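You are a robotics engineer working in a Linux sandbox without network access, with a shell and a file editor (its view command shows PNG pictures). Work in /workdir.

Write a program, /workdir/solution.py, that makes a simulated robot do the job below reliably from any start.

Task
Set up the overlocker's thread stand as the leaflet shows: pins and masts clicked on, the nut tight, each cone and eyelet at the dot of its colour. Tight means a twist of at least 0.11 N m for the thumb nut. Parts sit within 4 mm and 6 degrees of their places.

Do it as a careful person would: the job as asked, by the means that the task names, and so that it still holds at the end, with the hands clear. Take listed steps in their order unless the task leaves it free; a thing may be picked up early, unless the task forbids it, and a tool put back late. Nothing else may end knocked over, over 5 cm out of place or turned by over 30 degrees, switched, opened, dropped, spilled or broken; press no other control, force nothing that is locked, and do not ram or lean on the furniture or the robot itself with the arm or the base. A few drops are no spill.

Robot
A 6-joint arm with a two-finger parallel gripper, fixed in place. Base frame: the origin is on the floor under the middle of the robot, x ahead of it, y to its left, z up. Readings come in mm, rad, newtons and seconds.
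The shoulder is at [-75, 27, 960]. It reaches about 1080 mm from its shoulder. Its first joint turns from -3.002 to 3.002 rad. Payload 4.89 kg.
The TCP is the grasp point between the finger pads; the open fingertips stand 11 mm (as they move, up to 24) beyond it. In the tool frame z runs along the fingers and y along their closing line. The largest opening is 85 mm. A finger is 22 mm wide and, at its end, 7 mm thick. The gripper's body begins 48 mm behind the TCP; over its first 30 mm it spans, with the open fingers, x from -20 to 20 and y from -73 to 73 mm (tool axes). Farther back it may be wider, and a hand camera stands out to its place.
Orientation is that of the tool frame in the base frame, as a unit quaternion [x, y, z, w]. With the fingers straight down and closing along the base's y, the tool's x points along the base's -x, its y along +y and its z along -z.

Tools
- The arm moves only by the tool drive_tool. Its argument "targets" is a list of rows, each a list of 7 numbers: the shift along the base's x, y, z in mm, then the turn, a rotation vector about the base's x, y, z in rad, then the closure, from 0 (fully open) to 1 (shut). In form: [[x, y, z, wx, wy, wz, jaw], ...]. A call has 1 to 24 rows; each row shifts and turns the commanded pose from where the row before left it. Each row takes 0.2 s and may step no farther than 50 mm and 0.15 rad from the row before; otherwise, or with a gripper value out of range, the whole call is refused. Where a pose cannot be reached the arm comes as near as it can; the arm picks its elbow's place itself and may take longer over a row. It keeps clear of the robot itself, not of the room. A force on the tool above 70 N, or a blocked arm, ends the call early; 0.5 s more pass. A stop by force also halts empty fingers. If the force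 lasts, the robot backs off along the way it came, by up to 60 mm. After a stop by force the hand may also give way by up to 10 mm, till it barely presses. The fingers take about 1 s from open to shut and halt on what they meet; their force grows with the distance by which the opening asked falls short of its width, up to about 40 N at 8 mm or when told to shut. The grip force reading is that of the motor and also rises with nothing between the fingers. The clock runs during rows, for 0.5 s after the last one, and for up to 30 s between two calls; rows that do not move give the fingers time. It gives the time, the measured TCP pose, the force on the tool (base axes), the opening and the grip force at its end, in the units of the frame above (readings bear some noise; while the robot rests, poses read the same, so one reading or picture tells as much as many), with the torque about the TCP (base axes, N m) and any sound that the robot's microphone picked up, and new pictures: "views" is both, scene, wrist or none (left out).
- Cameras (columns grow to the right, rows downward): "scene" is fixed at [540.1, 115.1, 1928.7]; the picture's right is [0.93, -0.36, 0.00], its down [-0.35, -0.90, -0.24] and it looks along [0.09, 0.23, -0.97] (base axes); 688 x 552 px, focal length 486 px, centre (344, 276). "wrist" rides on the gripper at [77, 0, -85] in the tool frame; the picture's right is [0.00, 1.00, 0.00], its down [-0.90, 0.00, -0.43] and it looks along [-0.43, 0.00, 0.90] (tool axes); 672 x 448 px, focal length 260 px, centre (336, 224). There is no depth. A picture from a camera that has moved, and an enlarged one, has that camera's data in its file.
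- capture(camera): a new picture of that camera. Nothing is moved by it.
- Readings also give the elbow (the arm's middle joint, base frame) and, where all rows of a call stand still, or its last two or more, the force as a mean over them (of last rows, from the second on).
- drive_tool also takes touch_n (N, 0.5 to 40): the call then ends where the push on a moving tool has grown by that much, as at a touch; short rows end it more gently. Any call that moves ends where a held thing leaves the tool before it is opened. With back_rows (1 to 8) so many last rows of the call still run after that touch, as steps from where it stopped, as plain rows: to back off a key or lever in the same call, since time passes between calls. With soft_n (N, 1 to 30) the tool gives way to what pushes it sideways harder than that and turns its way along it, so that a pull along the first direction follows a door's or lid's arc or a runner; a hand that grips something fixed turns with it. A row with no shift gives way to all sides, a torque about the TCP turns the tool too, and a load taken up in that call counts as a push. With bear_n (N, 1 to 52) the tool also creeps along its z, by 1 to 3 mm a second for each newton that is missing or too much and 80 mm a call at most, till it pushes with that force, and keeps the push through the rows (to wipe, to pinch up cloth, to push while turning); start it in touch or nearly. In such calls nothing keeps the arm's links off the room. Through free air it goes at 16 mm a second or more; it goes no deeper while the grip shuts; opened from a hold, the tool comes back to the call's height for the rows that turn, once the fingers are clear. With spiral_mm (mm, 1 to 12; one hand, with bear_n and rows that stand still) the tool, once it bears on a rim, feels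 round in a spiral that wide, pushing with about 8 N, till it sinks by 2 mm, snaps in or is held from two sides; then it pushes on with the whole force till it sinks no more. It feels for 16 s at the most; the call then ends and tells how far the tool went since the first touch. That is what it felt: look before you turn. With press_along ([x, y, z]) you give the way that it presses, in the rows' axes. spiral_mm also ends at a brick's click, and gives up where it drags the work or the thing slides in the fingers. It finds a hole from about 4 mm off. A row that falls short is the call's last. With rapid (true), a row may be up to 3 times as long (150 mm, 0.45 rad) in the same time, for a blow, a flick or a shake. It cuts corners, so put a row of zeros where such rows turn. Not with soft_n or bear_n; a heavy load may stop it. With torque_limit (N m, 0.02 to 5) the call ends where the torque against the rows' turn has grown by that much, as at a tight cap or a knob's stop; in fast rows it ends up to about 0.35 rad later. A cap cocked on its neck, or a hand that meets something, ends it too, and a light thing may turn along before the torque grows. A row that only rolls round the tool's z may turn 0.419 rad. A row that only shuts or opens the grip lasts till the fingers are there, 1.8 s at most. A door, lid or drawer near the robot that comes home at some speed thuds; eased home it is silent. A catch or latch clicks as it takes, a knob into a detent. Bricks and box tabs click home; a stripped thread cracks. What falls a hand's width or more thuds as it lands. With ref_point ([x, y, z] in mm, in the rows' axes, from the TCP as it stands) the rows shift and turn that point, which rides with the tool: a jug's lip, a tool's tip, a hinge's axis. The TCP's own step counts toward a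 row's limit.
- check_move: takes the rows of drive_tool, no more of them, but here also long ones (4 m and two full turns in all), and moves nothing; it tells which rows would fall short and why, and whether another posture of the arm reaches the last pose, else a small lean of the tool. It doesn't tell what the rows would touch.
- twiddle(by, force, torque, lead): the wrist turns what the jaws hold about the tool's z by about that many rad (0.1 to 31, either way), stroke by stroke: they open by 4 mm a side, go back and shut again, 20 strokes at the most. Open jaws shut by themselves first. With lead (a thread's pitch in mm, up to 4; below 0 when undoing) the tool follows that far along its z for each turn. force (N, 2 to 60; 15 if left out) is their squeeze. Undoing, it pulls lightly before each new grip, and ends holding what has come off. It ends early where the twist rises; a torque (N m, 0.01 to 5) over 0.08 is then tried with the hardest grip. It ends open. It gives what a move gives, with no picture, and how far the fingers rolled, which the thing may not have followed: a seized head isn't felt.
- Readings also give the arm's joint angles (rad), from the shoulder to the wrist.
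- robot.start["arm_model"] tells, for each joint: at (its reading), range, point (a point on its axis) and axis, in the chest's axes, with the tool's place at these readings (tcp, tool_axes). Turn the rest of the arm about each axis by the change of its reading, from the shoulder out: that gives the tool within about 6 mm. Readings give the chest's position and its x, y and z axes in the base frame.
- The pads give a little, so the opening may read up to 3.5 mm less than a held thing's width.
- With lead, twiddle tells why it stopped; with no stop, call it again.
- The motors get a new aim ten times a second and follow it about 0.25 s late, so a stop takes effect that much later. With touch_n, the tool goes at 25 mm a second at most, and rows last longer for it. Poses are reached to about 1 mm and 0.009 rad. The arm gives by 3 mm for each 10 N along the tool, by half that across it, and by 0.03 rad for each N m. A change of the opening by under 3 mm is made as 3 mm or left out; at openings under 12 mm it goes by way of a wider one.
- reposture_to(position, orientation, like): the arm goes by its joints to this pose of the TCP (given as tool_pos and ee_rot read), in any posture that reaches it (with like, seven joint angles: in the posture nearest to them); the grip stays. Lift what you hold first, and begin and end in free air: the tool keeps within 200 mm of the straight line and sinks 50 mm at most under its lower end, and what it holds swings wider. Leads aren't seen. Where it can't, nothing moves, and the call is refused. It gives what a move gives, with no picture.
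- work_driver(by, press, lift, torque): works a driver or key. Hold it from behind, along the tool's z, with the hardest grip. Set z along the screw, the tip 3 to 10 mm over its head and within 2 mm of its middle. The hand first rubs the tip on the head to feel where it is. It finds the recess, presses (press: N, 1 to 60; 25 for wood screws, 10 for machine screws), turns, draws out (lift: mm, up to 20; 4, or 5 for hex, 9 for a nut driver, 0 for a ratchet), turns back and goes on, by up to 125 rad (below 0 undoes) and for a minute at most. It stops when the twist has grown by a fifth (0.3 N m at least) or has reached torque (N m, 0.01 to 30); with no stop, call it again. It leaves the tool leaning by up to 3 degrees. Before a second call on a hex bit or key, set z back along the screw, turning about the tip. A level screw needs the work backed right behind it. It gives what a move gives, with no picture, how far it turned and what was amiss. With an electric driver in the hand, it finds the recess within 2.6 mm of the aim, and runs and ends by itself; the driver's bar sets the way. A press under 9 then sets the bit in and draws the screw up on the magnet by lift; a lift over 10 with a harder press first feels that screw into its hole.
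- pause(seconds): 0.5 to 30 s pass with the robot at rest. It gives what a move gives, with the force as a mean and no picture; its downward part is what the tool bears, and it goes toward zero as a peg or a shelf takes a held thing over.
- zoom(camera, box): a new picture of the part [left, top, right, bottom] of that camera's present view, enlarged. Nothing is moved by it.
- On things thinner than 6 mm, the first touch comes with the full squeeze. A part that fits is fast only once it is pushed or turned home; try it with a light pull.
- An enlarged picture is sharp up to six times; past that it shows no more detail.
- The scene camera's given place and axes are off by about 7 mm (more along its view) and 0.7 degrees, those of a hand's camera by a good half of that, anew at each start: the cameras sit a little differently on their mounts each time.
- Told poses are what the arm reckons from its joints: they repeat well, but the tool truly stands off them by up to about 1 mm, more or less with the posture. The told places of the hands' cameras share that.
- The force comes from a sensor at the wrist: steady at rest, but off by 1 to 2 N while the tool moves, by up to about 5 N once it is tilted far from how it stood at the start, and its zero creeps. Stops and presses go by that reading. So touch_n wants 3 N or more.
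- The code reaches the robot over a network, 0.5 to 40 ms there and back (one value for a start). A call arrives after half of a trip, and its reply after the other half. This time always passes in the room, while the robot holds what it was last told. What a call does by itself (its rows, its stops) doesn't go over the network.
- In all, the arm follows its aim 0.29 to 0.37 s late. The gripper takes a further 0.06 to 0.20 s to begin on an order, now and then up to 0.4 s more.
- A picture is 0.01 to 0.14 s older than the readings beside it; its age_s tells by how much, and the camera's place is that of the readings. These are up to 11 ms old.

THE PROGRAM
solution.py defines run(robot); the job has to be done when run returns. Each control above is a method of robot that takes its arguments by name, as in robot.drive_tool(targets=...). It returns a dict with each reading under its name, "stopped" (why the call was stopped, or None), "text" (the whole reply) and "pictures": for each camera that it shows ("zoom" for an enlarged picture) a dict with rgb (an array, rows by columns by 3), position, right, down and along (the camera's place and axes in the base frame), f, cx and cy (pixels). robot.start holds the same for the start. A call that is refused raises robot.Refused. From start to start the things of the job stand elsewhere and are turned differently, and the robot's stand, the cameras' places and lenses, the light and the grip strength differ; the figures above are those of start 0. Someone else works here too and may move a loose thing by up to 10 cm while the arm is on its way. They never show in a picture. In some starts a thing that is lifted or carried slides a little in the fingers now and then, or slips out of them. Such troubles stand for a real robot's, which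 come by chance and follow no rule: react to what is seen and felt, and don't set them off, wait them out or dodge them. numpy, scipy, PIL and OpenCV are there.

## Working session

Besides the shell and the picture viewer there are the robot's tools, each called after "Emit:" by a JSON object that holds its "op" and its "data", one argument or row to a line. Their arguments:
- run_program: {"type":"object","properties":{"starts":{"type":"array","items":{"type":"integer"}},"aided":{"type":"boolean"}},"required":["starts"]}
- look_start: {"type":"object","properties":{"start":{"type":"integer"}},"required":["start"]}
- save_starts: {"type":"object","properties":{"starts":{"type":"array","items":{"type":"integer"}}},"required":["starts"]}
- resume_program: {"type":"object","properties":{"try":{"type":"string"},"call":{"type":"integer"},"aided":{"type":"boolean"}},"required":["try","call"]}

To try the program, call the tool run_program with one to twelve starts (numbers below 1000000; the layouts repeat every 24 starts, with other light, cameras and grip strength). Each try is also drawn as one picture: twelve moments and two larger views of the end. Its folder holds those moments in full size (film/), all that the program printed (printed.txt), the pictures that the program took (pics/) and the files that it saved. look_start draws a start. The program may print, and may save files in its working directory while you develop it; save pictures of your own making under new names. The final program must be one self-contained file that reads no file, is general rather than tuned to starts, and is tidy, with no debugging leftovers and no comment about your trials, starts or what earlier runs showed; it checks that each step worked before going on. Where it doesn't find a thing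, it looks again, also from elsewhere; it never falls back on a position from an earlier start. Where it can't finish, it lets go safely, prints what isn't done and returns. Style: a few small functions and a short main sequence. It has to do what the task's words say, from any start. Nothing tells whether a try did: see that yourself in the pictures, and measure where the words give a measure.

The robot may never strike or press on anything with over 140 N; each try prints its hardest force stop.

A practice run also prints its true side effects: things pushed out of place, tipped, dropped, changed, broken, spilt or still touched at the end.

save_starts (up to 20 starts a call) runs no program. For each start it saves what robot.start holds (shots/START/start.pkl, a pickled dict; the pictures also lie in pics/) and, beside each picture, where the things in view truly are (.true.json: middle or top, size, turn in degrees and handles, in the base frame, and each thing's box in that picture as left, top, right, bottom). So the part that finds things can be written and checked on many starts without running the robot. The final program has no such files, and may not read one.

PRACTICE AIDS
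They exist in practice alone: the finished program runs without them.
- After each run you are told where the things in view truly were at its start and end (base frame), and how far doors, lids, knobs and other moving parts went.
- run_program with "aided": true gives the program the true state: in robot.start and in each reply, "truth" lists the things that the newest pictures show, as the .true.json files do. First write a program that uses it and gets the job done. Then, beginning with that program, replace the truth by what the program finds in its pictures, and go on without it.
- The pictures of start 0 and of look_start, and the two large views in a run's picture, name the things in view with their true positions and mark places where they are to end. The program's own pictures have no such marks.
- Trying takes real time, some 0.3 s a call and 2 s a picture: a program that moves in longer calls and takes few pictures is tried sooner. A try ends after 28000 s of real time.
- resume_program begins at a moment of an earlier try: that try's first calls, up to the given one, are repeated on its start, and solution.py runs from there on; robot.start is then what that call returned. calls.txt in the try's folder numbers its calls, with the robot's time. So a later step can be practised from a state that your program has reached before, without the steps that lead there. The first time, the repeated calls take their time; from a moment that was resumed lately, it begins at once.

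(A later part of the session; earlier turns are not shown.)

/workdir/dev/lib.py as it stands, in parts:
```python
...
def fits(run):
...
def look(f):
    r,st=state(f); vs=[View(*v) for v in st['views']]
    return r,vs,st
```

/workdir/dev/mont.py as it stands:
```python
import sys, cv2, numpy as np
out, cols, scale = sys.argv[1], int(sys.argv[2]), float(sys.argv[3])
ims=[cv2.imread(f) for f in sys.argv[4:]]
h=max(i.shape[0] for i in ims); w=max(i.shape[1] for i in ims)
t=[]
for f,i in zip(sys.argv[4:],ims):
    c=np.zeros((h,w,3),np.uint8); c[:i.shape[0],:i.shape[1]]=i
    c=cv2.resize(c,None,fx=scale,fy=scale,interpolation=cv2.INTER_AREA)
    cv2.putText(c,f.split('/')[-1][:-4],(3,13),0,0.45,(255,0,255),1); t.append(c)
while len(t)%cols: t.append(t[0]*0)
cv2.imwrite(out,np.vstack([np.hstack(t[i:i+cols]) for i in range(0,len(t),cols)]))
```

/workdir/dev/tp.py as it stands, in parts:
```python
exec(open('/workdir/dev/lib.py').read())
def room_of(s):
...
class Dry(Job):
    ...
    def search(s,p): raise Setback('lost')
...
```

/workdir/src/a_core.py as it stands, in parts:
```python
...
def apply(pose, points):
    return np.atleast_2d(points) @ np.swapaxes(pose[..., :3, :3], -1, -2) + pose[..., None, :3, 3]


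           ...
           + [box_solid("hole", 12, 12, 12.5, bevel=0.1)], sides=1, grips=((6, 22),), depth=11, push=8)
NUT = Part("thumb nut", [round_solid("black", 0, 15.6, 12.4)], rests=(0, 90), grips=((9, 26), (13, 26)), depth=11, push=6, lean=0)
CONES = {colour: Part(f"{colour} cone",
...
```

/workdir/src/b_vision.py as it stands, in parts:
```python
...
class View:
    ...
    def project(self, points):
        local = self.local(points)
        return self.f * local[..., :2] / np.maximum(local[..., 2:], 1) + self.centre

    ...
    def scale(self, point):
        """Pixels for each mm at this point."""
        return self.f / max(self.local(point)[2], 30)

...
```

View /workdir/pics/m.png

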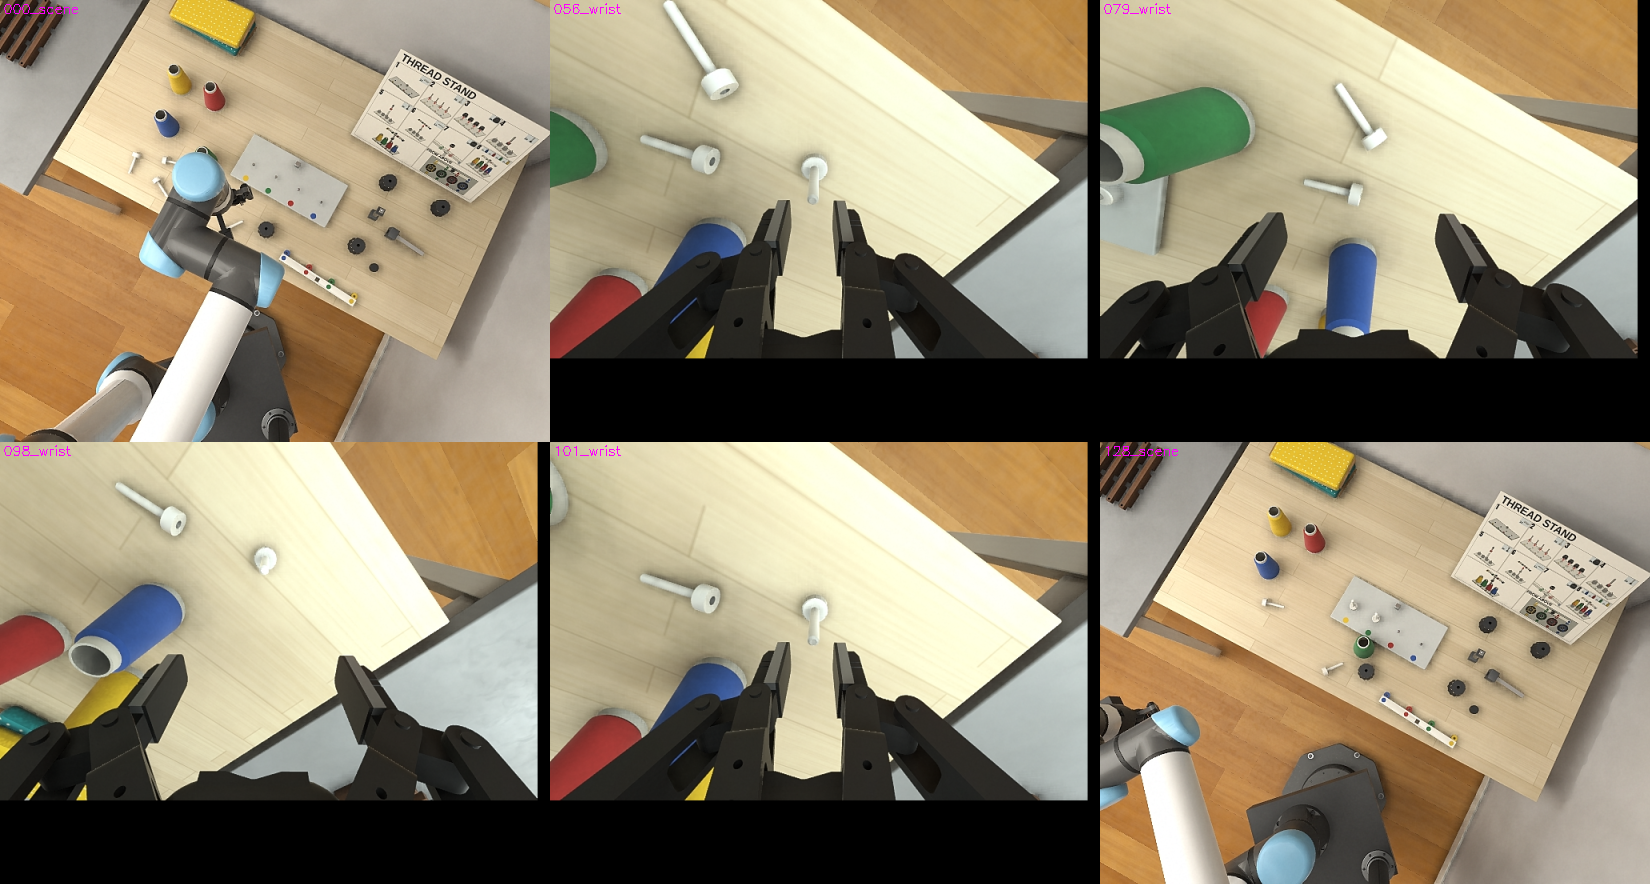

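```bash
cd /workdir && python3 - <<'EOF'
import glob,re,os
tot=0
for d in sorted(glob.glob('runs/02[3-7]*')):
    L=open(d+'/printed.txt').read().splitlines(); n=sum(l.startswith('   grip') for l in L); tot+=n
    ev=[]
    for i,l in enumerate(L):
        if ('held thing left' in l and l.startswith('   !')) or 'slipped out' in l:
            pl=[x for x in L[:i] if x.startswith('   plan')][-1]
            last=[x for x in L[i:i+3] if 'last:' in x][0]
            m=re.search(r'tool_pos: \[(.*?)\]',last); row=re.search(r'row (\d+)',l)
            ev.append(f"{pl.split(' cost')[0][8:]}/{'seat' if 'seat True' in pl else 'stage'} z={m and round(float(m.group(1).split(',')[2])-740)} r{row and row.group(1)}")
    print(d[5:],n,ev)
print(tot)
EOF
grep -h -A4 "plan thumb nut.*seat True" runs/02[5-7]*/printed.txt | grep -c . ; grep -h -A8 "plan thumb nut.*seat True" runs/02[5-7]*/printed.txt | grep "touch" | cut -c1-50 | tr '\n' ';'
cat > /tmp/t4.py <<'EOF'
exec(open('/workdir/dev/lib.py').read())
ims=[]
for run in ('027_start32','027_start27','027_start25'):
    F=[d for d in fits(run) if d['part'] is NUT and d['spread'][0] in (4,6)]
    for d in F[-4:]:
        v=d['view']; c=v.project(apply(d['out'][0],NUT.middle))[0]; s=v.scale(d['out'][0][:3,3]); r=int(24*s)
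        x,y=c.astype(int); im=cv2.resize(np.ascontiguousarray(v.rgb[max(y-r,0):y+r,max(x-r,0):x+r,::-1]),(300,300),interpolation=cv2.INTER_CUBIC)
        im=np.uint8(255*(im/255.)**.6)
        t=[t for t in d['truth'] if t['name']=='thumb nut']
        cv2.putText(im,f"{run[9:]} tilt {t[0].get('tilt') if t else '?'}",(3,15),0,.5,(255,0,255),1); ims.append(im)
while len(ims)%4: ims.append(0*ims[0])
cv2.imwrite('pics/m.png',np.vstack([np.hstack(ims[i:i+4]) for i in range(0,len(ims),4)]))
EOF
python3 /tmp/t4.py
```

```text
023_start0 19 []
024_start1 22 []
024_start7 19 ['spool pin/stage z=211 r24', 'long mast/stage z=170 r3', 'guide bar/stage z=57 r2']
025_start1 29 ['cone holder/stage z=55 r2', 'mast extension/stage z=211 r12', 'yellow cone/stage z=270 r4']
025_start3 18 ['spool pin/stage z=106 r15', 'spool pin/stage z=66 r1', 'cone holder/stage z=162 r17']
025_start6 21 []
025_start7 25 ['spool pin/stage z=122 r20', 'cone holder/stage z=171 r12']
026_start0 22 []
026_start10 22 []
026_start11 25 ['cone holder/seat z=83 r6']
026_start2 34 []
026_start4 36 ['spool pin/seat z=82 r11', 'spool pin/stage z=115 r22']
026_start5 31 []
95
   touch [0.07 0.21 1.47] [-0.2, 0.7, 1.2] [-0.11,;   touch [ 0.11 -0.08  0.55] [0.1, 0.3, 0.7] [0.05;   touch [ 0.17 -0.82 -1.11] [-0.2, -0.2, 0.5] [-0;   touch [ 0.13  0.13 -0.33] [0.0, -0.2, 0.3] [-0.;   touch [ 0.23  0.17 -0.72] [1.0, 0.5, 0.5] [-0.0;   touch [-0.12  0.06  3.93] [-0.4, -0.4, 1.5] [0.;   touch [0.33 0.21 3.61] [-0.8, -0.4, 1.3] [0.06,;   touch [-0.6  -0.51  2.91] [-1.5, -0.3, 1.3] [0.;   touch [ 0.37 -0.65 -1.01] [-0.9, -0.5, -0.4] [-;Traceback (most recent call last):
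  File "<stdin>", line 9, in <module>
IndexError: list index out of range
```

View /workdir/pics/m.png

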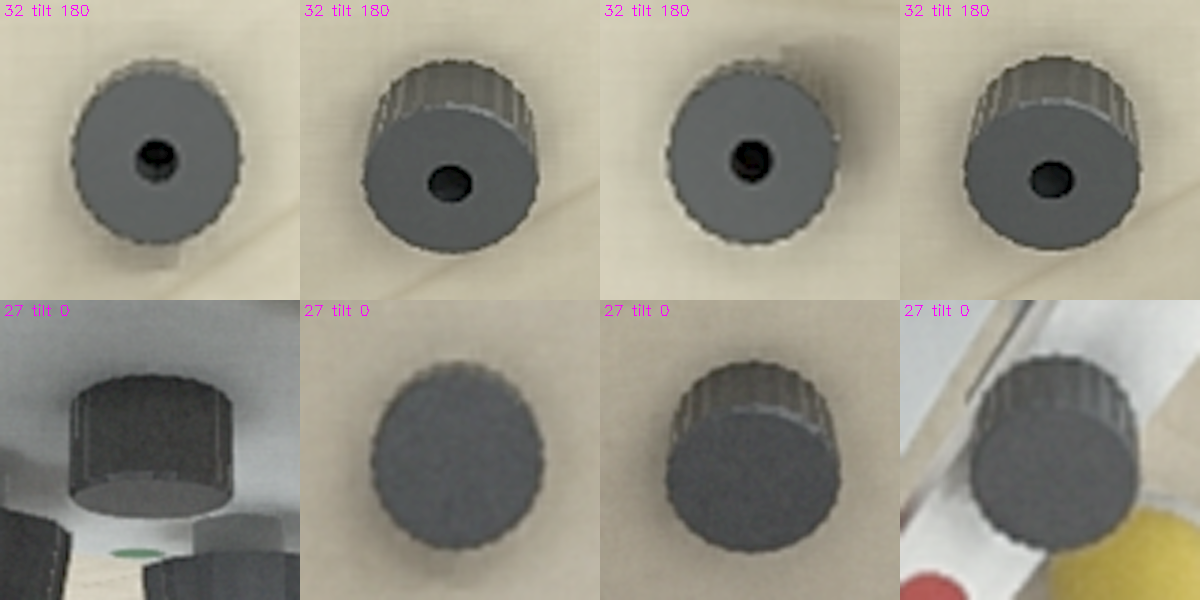

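```bash
cd /workdir && python3 - <<'EOF'
import glob,re,os
tot=0
for d in sorted(glob.glob('runs/02[6-7]*')):
    L=open(d+'/printed.txt').read().splitlines(); n=sum(l.startswith('   grip') for l in L); tot+=n
    T={int(l.split()[0]):float(l.split()[1]) for l in open(d+'/calls.txt') if l[0].isdigit()}
    ev=[]
    for i,l in enumerate(L):
        if ('held thing left' in l and l.startswith('   !')) or 'slipped out' in l:
            pl=([x for x in L[:i] if x.startswith('   plan')] or ['   plan ?'])[-1]
            last=[x for x in L[i:i+3] if 'last:' in x] or ['']
            m=re.search(r'tool_pos: \[(.*?)\]',last[0]); row=re.search(r'row (\d+)',l)
            ev.append(f"{pl.split(' cost')[0][8:]}/{'seat' if 'seat True' in pl else 'stage'} z={m and round(float(m.group(1).split(',')[2])-740)} r{row and row.group(1)}")
    print(d[5:],n,ev)
print(tot)
EOF
sed -n 69,82p runs/027_start31/calls.txt | tr '\n' ';'
```

```text
026_start0 22 []
026_start10 22 []
026_start11 25 ['cone holder/seat z=83 r6']
026_start2 34 []
026_start4 36 ['spool pin/seat z=82 r11', 'spool pin/stage z=115 r22']
026_start5 31 []
026_start8 35 ['spool pin/seat z=None r6']
026_start9 35 ['spool pin/seat z=None r16']
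027_start24 0 []
027_start25 30 ['spool pin/stage z=51 r4', 'thumb nut/seat z=62 r15']
027_start26 22 []
027_start27 24 []
027_start28 23 ['long mast/stage z=74 r24']
027_start29 0 []
027_start30 27 ['spool pin/stage z=88 r20', 'cone holder/stage z=48 r10', 'long mast/stage z=117 r16', 'mast extension/seat z=66 r6']
027_start31 11 []
027_start32 29 ['cone holder/stage z=48 r21']
027_start33 25 ['spool pin/seat z=90 r5', 'cone holder/seat z=96 r5', 'cone holder/seat z=59 rNone']
027_start34 22 []
027_start35 29 []
482
69 192.1 s drive_tool;70 194.0 s drive_tool;71 195.7 s drive_tool;72 198.6 s drive_tool;73 200.6 s drive_tool;74 206.3 s drive_tool;75 206.3 s capture;76 208.8 s drive_tool;77 210.0 s drive_tool;78 210.1 s capture;79 212.9 s drive_tool;80 214.7 s drive_tool;81 216.6 s drive_tool;82 223.2 s drive_tool;
```

```bash
cd /workdir && cat > /tmp/t5.py <<'EOF'
exec(open('/workdir/dev/lib.py').read())
def crop(v,p,mm=150):
    c=v.project(p[None])[0]; r=int(mm*v.scale(p)); x,y=c.astype(int)
    im=cv2.copyMakeBorder(np.uint8(v.rgb)[...,::-1],400,400,400,400,cv2.BORDER_CONSTANT)[y+400-r:y+400+r,x+400-r:x+400+r]
    return np.uint8(255*(cv2.resize(im,(400,400),interpolation=cv2.INTER_CUBIC)/255.)**.75)
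rows=[]
for f,p,mm in (('027_start30/look880',[726,462,774],100),('027_start28/look689',[675,554,770],160),('027_start25/look836',[759,475,807],120)):
    r,vs,st=look(f'runs/{f}.pkl'); rows.append(np.hstack([crop(v,np.array(p,float),mm) for v in vs]))
cv2.imwrite('pics/m.png',np.vstack(rows))
EOF
python3 /tmp/t5.py; python3 dev/mont.py pics/m2.png 1 1.3 $(ls runs/027_start26/pics/*scene.png | sort -n | tail -1)
```

```text
(no output)
```

View /workdir/pics/m.png

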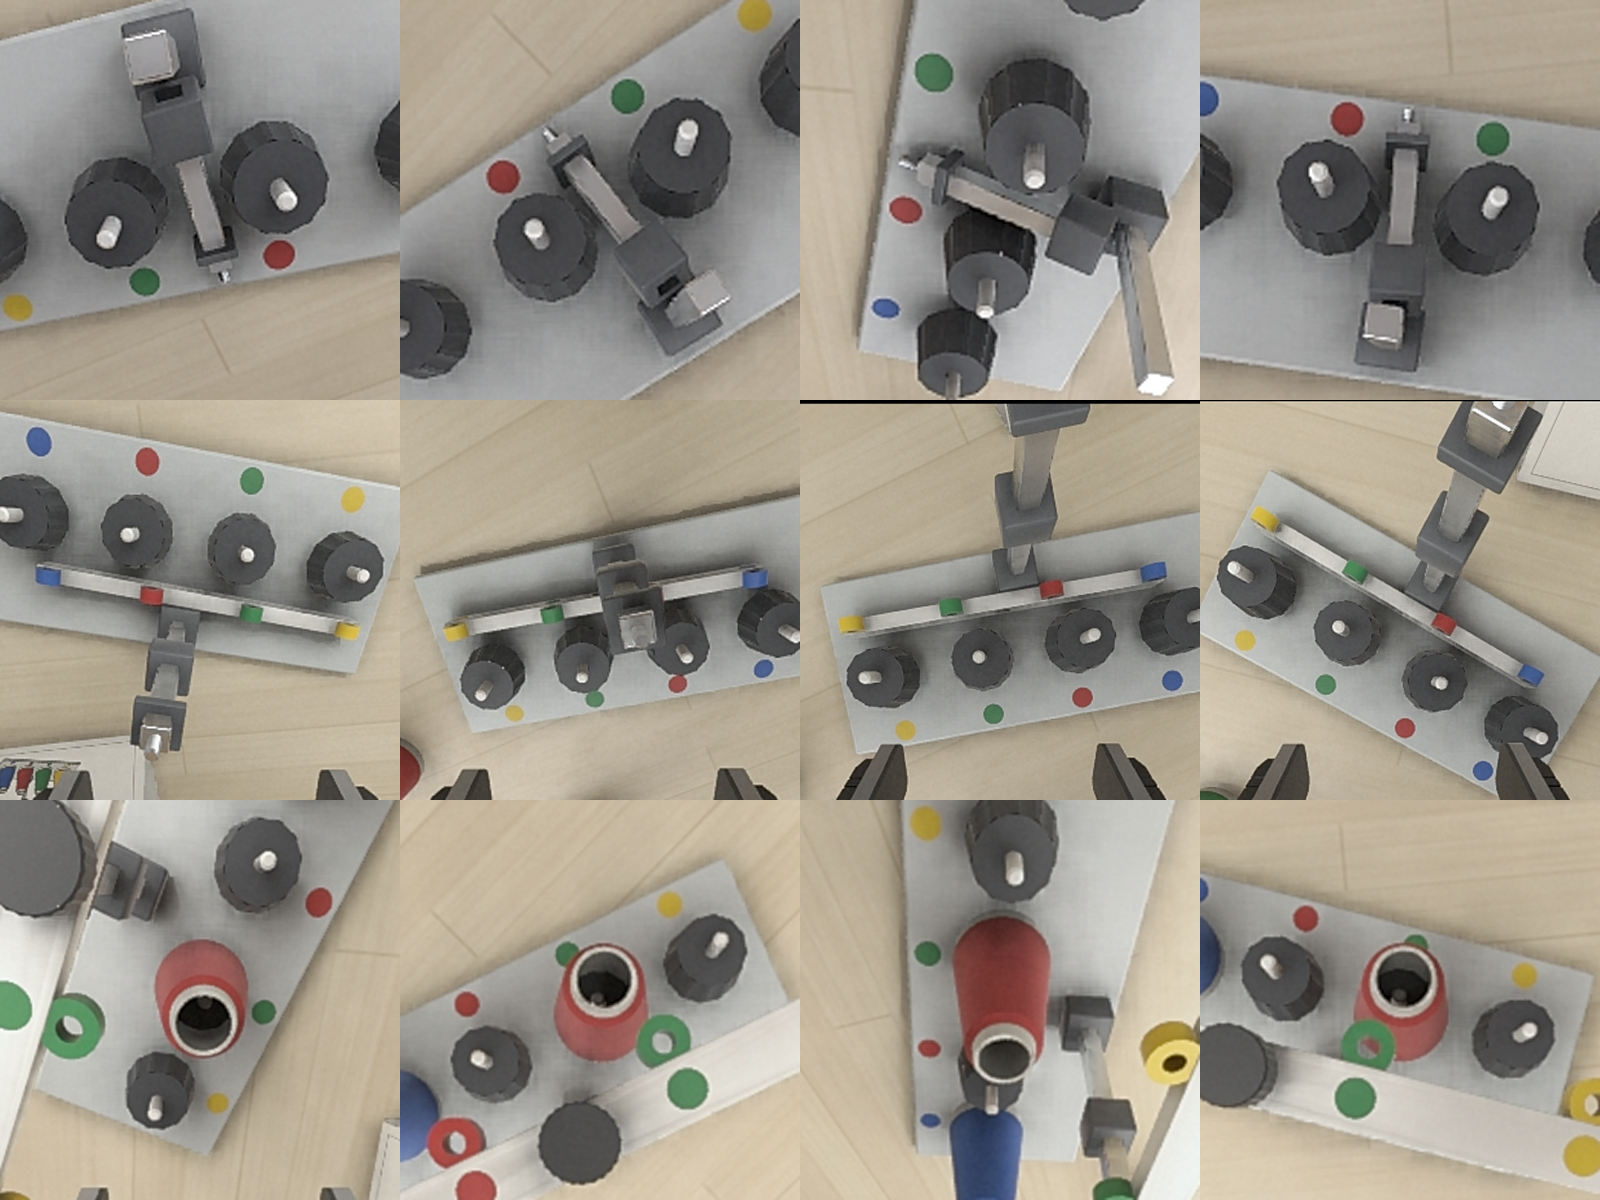

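View /workdir/pics/m2.png

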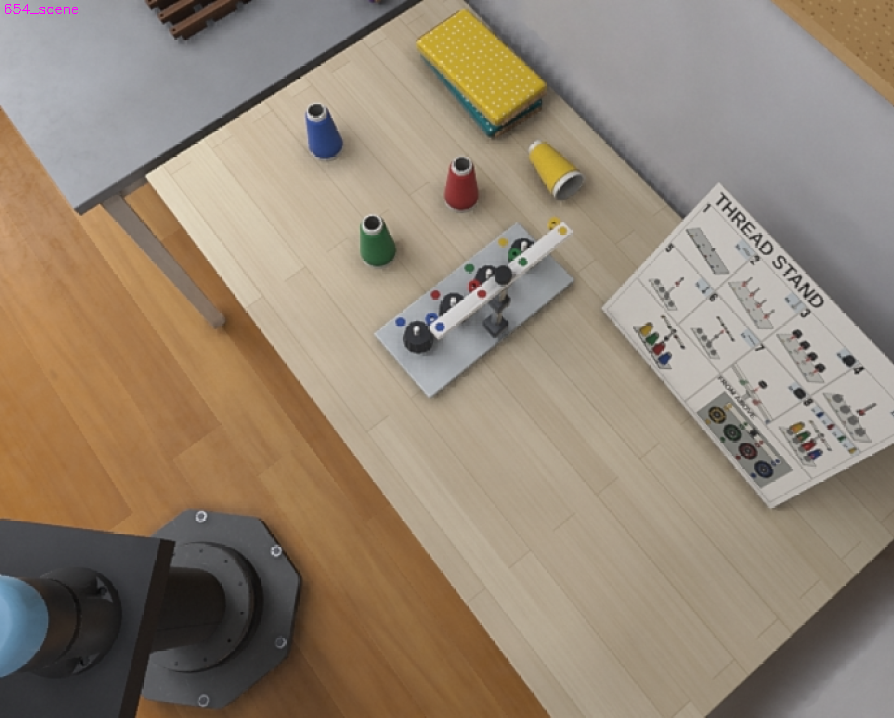

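```bash
cd /workdir && wc -l src/*.py && cat src/a_core.py
```

```text
  320 src/a_core.py
  377 src/b_vision.py
  169 src/c_room.py
  378 src/d_plan.py
  121 src/e_arm.py
  551 src/f_job.py
 1916 total
"""Assembles the overlocker's thread stand in the order of its leaflet.

Lengths are in mm and angles in rad; poses are 4 x 4 matrices in the robot's base frame.
"""
from contextlib import suppress
from dataclasses import dataclass, field, replace
from functools import cache, cached_property, partial
from heapq import heappop, heappush
from itertools import pairwise, product

import cv2
import numpy as np
from scipy.ndimage import minimum_filter1d
from scipy.optimize import least_squares
from scipy.spatial import cKDTree
from scipy.spatial.transform import Rotation

# ---------------------------------------------------------------- geometry

EX, EY, UP = np.eye(3)
DEG = np.pi / 180


class Setback(Exception):
    """A step did not work out and has to be taken up again."""


def dot(a, b):
    return np.einsum("...k,...k", a, b)


def cross(a, b):
    return a[..., [1, 2, 0]] * b[..., [2, 0, 1]] - a[..., [2, 0, 1]] * b[..., [1, 2, 0]]


def norm(v):
    return np.sqrt(dot(v, v))


def unit(v):
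    return v / np.maximum(norm(v), 1e-9)[..., None]


def frame(position, axes=np.eye(3)):
    position = np.asarray(position, float)
    pose = np.zeros(np.broadcast_shapes(position.shape[:-1], axes.shape[:-2]) + (4, 4))
    pose[..., :3, :3], pose[..., :3, 3], pose[..., 3, 3] = axes, position, 1
    return pose


def turn(axis, angle=1.0):
    return frame([0, 0, 0], Rotation.from_rotvec(np.multiply.outer(angle, axis)).as_matrix())


def twist(step):
    """The pose for a shift and a rotation vector, given as six numbers."""
    step = np.asarray(step, float)
    return frame(step[..., :3], Rotation.from_rotvec(step[..., 3:]).as_matrix())


def apply(pose, points):
    return np.atleast_2d(points) @ np.swapaxes(pose[..., :3, :3], -1, -2) + pose[..., None, :3, 3]


def between(start, goal):
    """The shift and rotation vector, in base axes, that take one pose to another."""
    spin = Rotation.from_matrix(goal[:3, :3] @ start[:3, :3].T).as_rotvec()
    return np.r_[goal[:3, 3] - start[:3, 3], spin]


def raised(pose, height):
    return frame(np.multiply.outer(height, UP)) @ pose


def segment_distance(points, a, b):
    along = np.clip(dot(points - a, b - a) / dot(b - a, b - a), 0, 1)
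    return norm(points - a - along[..., None] * (b - a))


inv = np.linalg.inv

# ---------------------------------------------------------------- the robot

SHOULDER = np.array([60.0, 0.0, 960.0])
UPPER_ARM, FOREARM, SIDESTEP, WRIST, HAND = 425.0, 392.0, 134.0, 100.0, 242.1
JOINT_LOW = np.array([-1.9, -0.12, 0.15, 0.4, 0.3, -2.95])
JOINT_HIGH = np.array([1.75, 1.9, 2.7, 4.5, 2.84, 2.95])
CAMERA = frame([77, 0, -85]) @ turn(EY, -25.45 * DEG) @ turn(UP, 90 * DEG)
FULL_OPENING = 85.0
FARTHEST = 1070.0   # from the shoulder, for a thing on the table


def skeleton(joints):
    """The elbow, the three wrist joints and the tool's pose at these joint angles."""
    swivel, shoulder, elbow, pitch, lean, roll = np.moveaxis(joints, -1, 0)[..., None]
    out = np.cos(swivel) * EX + np.sin(swivel) * EY
    left = cross(UP, out)
    bend = SHOULDER + UPPER_ARM * (np.sin(shoulder) * out + np.cos(shoulder) * UP)
    first = bend + FOREARM * (np.sin(shoulder + elbow) * out + np.cos(shoulder + elbow) * UP)
    link = np.cos(pitch - shoulder - elbow) * out + np.sin(pitch - shoulder - elbow) * UP
    z = np.sin(lean) * cross(left, link) + np.cos(lean) * left
    x = -np.cos(roll) * link - np.sin(roll) * cross(z, link)
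    second = first + SIDESTEP * left
    third = second + WRIST * link
    return bend, first, second, third, frame(third + HAND * z, np.stack([x, cross(z, x), z], -1))


def joints_for(pose):
    """Joint angles, elbow up, for tool poses; out of reach, the elbow comes out straight."""
    x, z = pose[..., :3, 0], pose[..., :3, 2]
    wrist = pose[..., :3, 3] - HAND * z - SHOULDER
    swivel = np.arctan2(wrist[..., 1], wrist[..., 0])
    swivel = swivel - np.arcsin(np.minimum(SIDESTEP / norm(wrist[..., :2]), 1))
    out = np.stack([np.cos(swivel), np.sin(swivel), 0 * swivel], -1)
    left = cross(UP, out)
    link = unit(cross(z, left))
    ahead, above = dot(wrist - WRIST * link, out), dot(wrist - WRIST * link, UP)
    stretch = (ahead ** 2 + above ** 2 - UPPER_ARM ** 2 - FOREARM ** 2) / (2 * UPPER_ARM * FOREARM)
    elbow = np.arccos(np.clip(stretch, -1, 1))
    shoulder = np.arctan2(ahead, above)
    shoulder = shoulder - np.arctan2(FOREARM * np.sin(elbow), UPPER_ARM + FOREARM * np.cos(elbow))
    pitch = shoulder + elbow + np.arctan2(link[..., 2], dot(link, out))
    lean = np.arccos(np.clip(dot(z, left), -1, 1))
    roll = np.arctan2(-dot(x, cross(z, link)), -dot(x, link))
    return np.stack([swivel, shoulder, elbow, pitch, lean, roll], -1)


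def fingertip(opening):
    """How far the fingertips stand beyond the TCP; their linkage swings them forward as they shut."""
    return np.sqrt(57.15 ** 2 - (opening / 2 - 5.2) ** 2) - 32.8


@cache
def hand_boxes(opening):
    """Lower and upper corners, in the tool frame, of the fingers, the palm and what is fixed to it."""
    y, z = opening / 2, fingertip(opening)
    finger = np.array([[[-11, y, z - 38], [11, y + 7, z]],
                       [[-8, y + 7, z - 40], [8, y + 14, z - 6]],
                       [[-19, y, -50], [19, y + 30, z - 39]],
                       [[-15, 30, -92], [15, 63 + y / 4, -36]]])
    rest = np.array([[[-20, -44, -96], [20, 44, -47]],
                     [[35, -13, -122], [95, 13, -80]],
                     [[-54, -20, -117], [-31, 20, -79]]])
    return np.concatenate([finger, np.sort(finger * [1, -1, 1], axis=1), rest])


def box_corners(boxes):
    return boxes[:, list(product((0, 1), repeat=3)), [0, 1, 2]]


# ---------------------------------------------------------------- the parts


@dataclass
class Solid:
    """A convex piece of a part: a lower and an upper outline; a flat mark where the two coincide."""
    colour: str
    rims: np.ndarray

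    @property
    def corners(self):
        return self.rims.reshape(-1, 3)

    def surface(self, spacing=7.0):
        """Points spread over the sides and the top."""
        loop = np.concatenate([self.rims, self.rims[:, :1]], 1)
        run = np.r_[0, np.cumsum(norm(np.diff(loop[0], axis=0)))]
        stops = np.linspace(0, run[-1], int(run[-1] / spacing) + 5)
        low, high = (np.stack([np.interp(stops, run, c) for c in rim.T], 1) for rim in loop)
        middle = self.rims[1].mean(0)
        sides = np.linspace(low, high, int(norm(high - low).max() / spacing) + 2)
        top = np.linspace(high, 0 * high + middle, int(norm(high - middle).max() / (2 * spacing)) + 2)
        return np.concatenate([sides, top]).reshape(-1, 3)


def round_solid(colour, z0, z1, r0, r1=None, x=0.0, y=0.0):
    a = np.linspace(0, 2 * np.pi, 48, endpoint=False)
    return Solid(colour, np.array([np.c_[x + r * np.cos(a), y + r * np.sin(a), 0 * a + z]
                                   for r, z in ((r0, z0), (r1 or r0, z1))]))


def box_solid(colour, z0, z1, length, width=None, y=0.0, bevel=0.6):
    a, b = length / 2, (width or length) / 2
    half = np.array([[a, b - bevel], [a - bevel, b], [bevel - a, b], [-a, b - bevel]])
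    outline = np.r_[half, -half] + [0, y]
    return Solid(colour, np.array([np.c_[outline, np.full(8, z)] for z in (z0, z1)]))


@dataclass(eq=False)
class Part:
    """A kind of part. Its origin is the middle of its foot and its z runs up its axis."""
    name: str
    solids: list
    marks: list = field(default_factory=list)
    sides: int = 0            # ways round in which it fits; 0 for any
    rests: tuple = (0,)       # tilts of its axis, in degrees, at which it stays on the table
    grips: tuple = ()         # height on the axis and width, for each place to hold it by
    depth: float = 0.0        # how far it goes on after it first meets its seat
    push: float = 0.0         # N, to send it home
    clicks: bool = False
    lean: float = 60.0        # degrees that the tool may lean while it is put on
    slides: tuple = (0,)      # how far over its seat it may be let go, where the hand has no room lower down

    @cached_property
    def points(self):
        return np.concatenate([solid.surface() for solid in self.solids])

    @cached_property
    def boxes(self):
        return np.array([[solid.corners.min(0), solid.corners.max(0)] for solid in self.solids])

    @cached_property
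    def middle(self):
        return UP * self.points[:, 2].max() / 2

    @cached_property
    def anchor(self):
        """The piece by whose colour it is spotted."""
        return self.marks[2] if self.marks else self.solids[0]

    @cached_property
    def radius(self):
        return norm(self.points - self.middle).max()

    def resting(self, tilt, level):
        """Its pose at rest on a level, with its middle over the origin."""
        pose = turn(EY, tilt * DEG) @ frame(-self.middle)
        return raised(pose, level - apply(pose, self.points)[:, 2].min())

    def spins(self, step=15):
        return turn(UP, np.arange(0, 360, 360 / self.sides if self.sides else step) * DEG)


ROW = {"yellow": -117.0, "green": -39.0, "red": 39.0, "blue": 117.0}
PLATE, STUD_Y, POST_Y, DOT_Y = 12.0, -13.0, 51.0, -61.0

BASE = Part("base", [box_solid("white", 0, PLATE, 330, 149.5, bevel=2), box_solid("metal", PLATE, 32, 14, y=POST_Y)]
            + [round_solid("metal", PLATE, 20, 4, x=x, y=STUD_Y) for x in ROW.values()],
            [round_solid(colour, PLATE, PLATE, 9, x=x, y=DOT_Y) for colour, x in ROW.items()], sides=1)
PIN = Part("spool pin", [round_solid("white", 0, 11, 12), round_solid("white", 11, 12, 12, 11),
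                         round_solid("white", 12, 64.5, 4), round_solid("white", 64.5, 66, 4, 2.6)],
           rests=(0, 98.5), grips=((40, 8), (50, 8), (28, 8), (60, 8), (6, 24)), depth=8, push=25, clicks=True)
HOLDER = Part("cone holder", [round_solid("black", 0, 31.7, 25.3, 21.3)],
              rests=(0, 97, 180), grips=((17, 50), (23, 49)), depth=54, push=8)
MAST = Part("long mast", [box_solid("black", 0, 24, 31.8, bevel=1), box_solid("metal", 24, 125, 12)],
            sides=4, rests=(0, 95.6), grips=((60, 12), (80, 12), (108, 12), (12, 32)), depth=20, push=28, clicks=True)
EXTENSION = Part("mast extension", [box_solid("black", 0, 25, 26, bevel=1), box_solid("metal", 25, 83, 12),
                                    box_solid("black", 83, 89, 22), box_solid("metal", 89, 100, 11.6),
                                    round_solid("metal", 100, 112, 2.9)],
                 sides=4, rests=(0, 91.8), grips=((46, 12), (64, 12), (12, 26)), depth=22, push=28, clicks=True)
BAR = Part("guide bar", [box_solid("white", 0, 12, 256, 21.8)]
           + [round_solid(colour, 0, 11.5, 9, x=x, y=-17) for colour, x in ROW.items()],
           [round_solid(colour, 12, 12, 6.6, x=x) for colour, x in ROW.items()]
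           + [box_solid("hole", 12, 12, 12.5, bevel=0.1)], sides=1, grips=((6, 22),), depth=11, push=8)
NUT = Part("thumb nut", [round_solid("black", 0, 15.6, 12.4)], rests=(0, 90), grips=((9, 26), (13, 26)), depth=11, push=6, lean=0)
CONES = {colour: Part(f"{colour} cone",
                      [round_solid(colour, 14, 97.5, 31.3, 21.5), round_solid(colour, 97.5, 99.5, 21.5, 17.5),
                       round_solid("card", 0, 14, 32, 30.8), round_solid("card", 99.5, 109.5, 17.25, 16.25)],
                      rests=(0, 96.7), grips=((90, 48), (70, 53), (104, 45), (45, 59)), depth=66, push=6,
                      slides=(0, 12, 24)) for colour in ROW}


@dataclass(eq=False)
class Seat:
    """The place of a part on the finished stand, in the base's frame."""
    part: Part
    place: tuple
    covered: bool = False   # by the guide bar, so that the part has to come in from a side


LEAFLET = [[Seat(PIN, (x, STUD_Y, PLATE)) for x in ROW.values()],
           [Seat(HOLDER, (x, STUD_Y, 24)) for x in ROW.values()],
           [Seat(MAST, (0, POST_Y, PLATE))],
           [Seat(EXTENSION, (0, POST_Y, 115))],
           [Seat(BAR, (0, POST_Y, 204))],
           [Seat(NUT, (0, POST_Y, 216))],
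           [Seat(CONES[colour], (x, STUD_Y, PLATE), covered=True) for colour, x in ROW.items()]]


@dataclass(eq=False)
class Thing:
    """One part in the room."""
    part: Part
    pose: np.ndarray = None   # as last seen; None while it is lost
    seat: Seat = None         # where it has been put on
    fast: bool = True         # false for a nut that would not come tight
    elusive: bool = False     # a search has missed it, so that a faint sight of it will have to do
    setbacks: int = 0
    trace: np.ndarray = None  # where it was when it got lost

    def lose(self):
        self.trace, self.pose, self.seat = self.middle, None, None

    @property
    def points(self):
        return apply(self.pose, self.part.points)

    @property
    def shapes(self):
        return [apply(self.pose, solid.corners) for solid in self.part.solids]

    @property
    def middle(self):
        return apply(self.pose, self.part.middle)[0]

    @property
    def slant(self):
        """The angle of its axis to the vertical, in degrees."""
        return np.arccos(np.clip(self.pose[2, 2], -1, 1)) / DEG

    @property
    def tilt(self):
        """The nearest tilt at which it can rest."""
        return min(self.part.rests, key=lambda tilt: abs(tilt - self.slant))

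    @property
    def upright(self):
        return self.slant < 25
```

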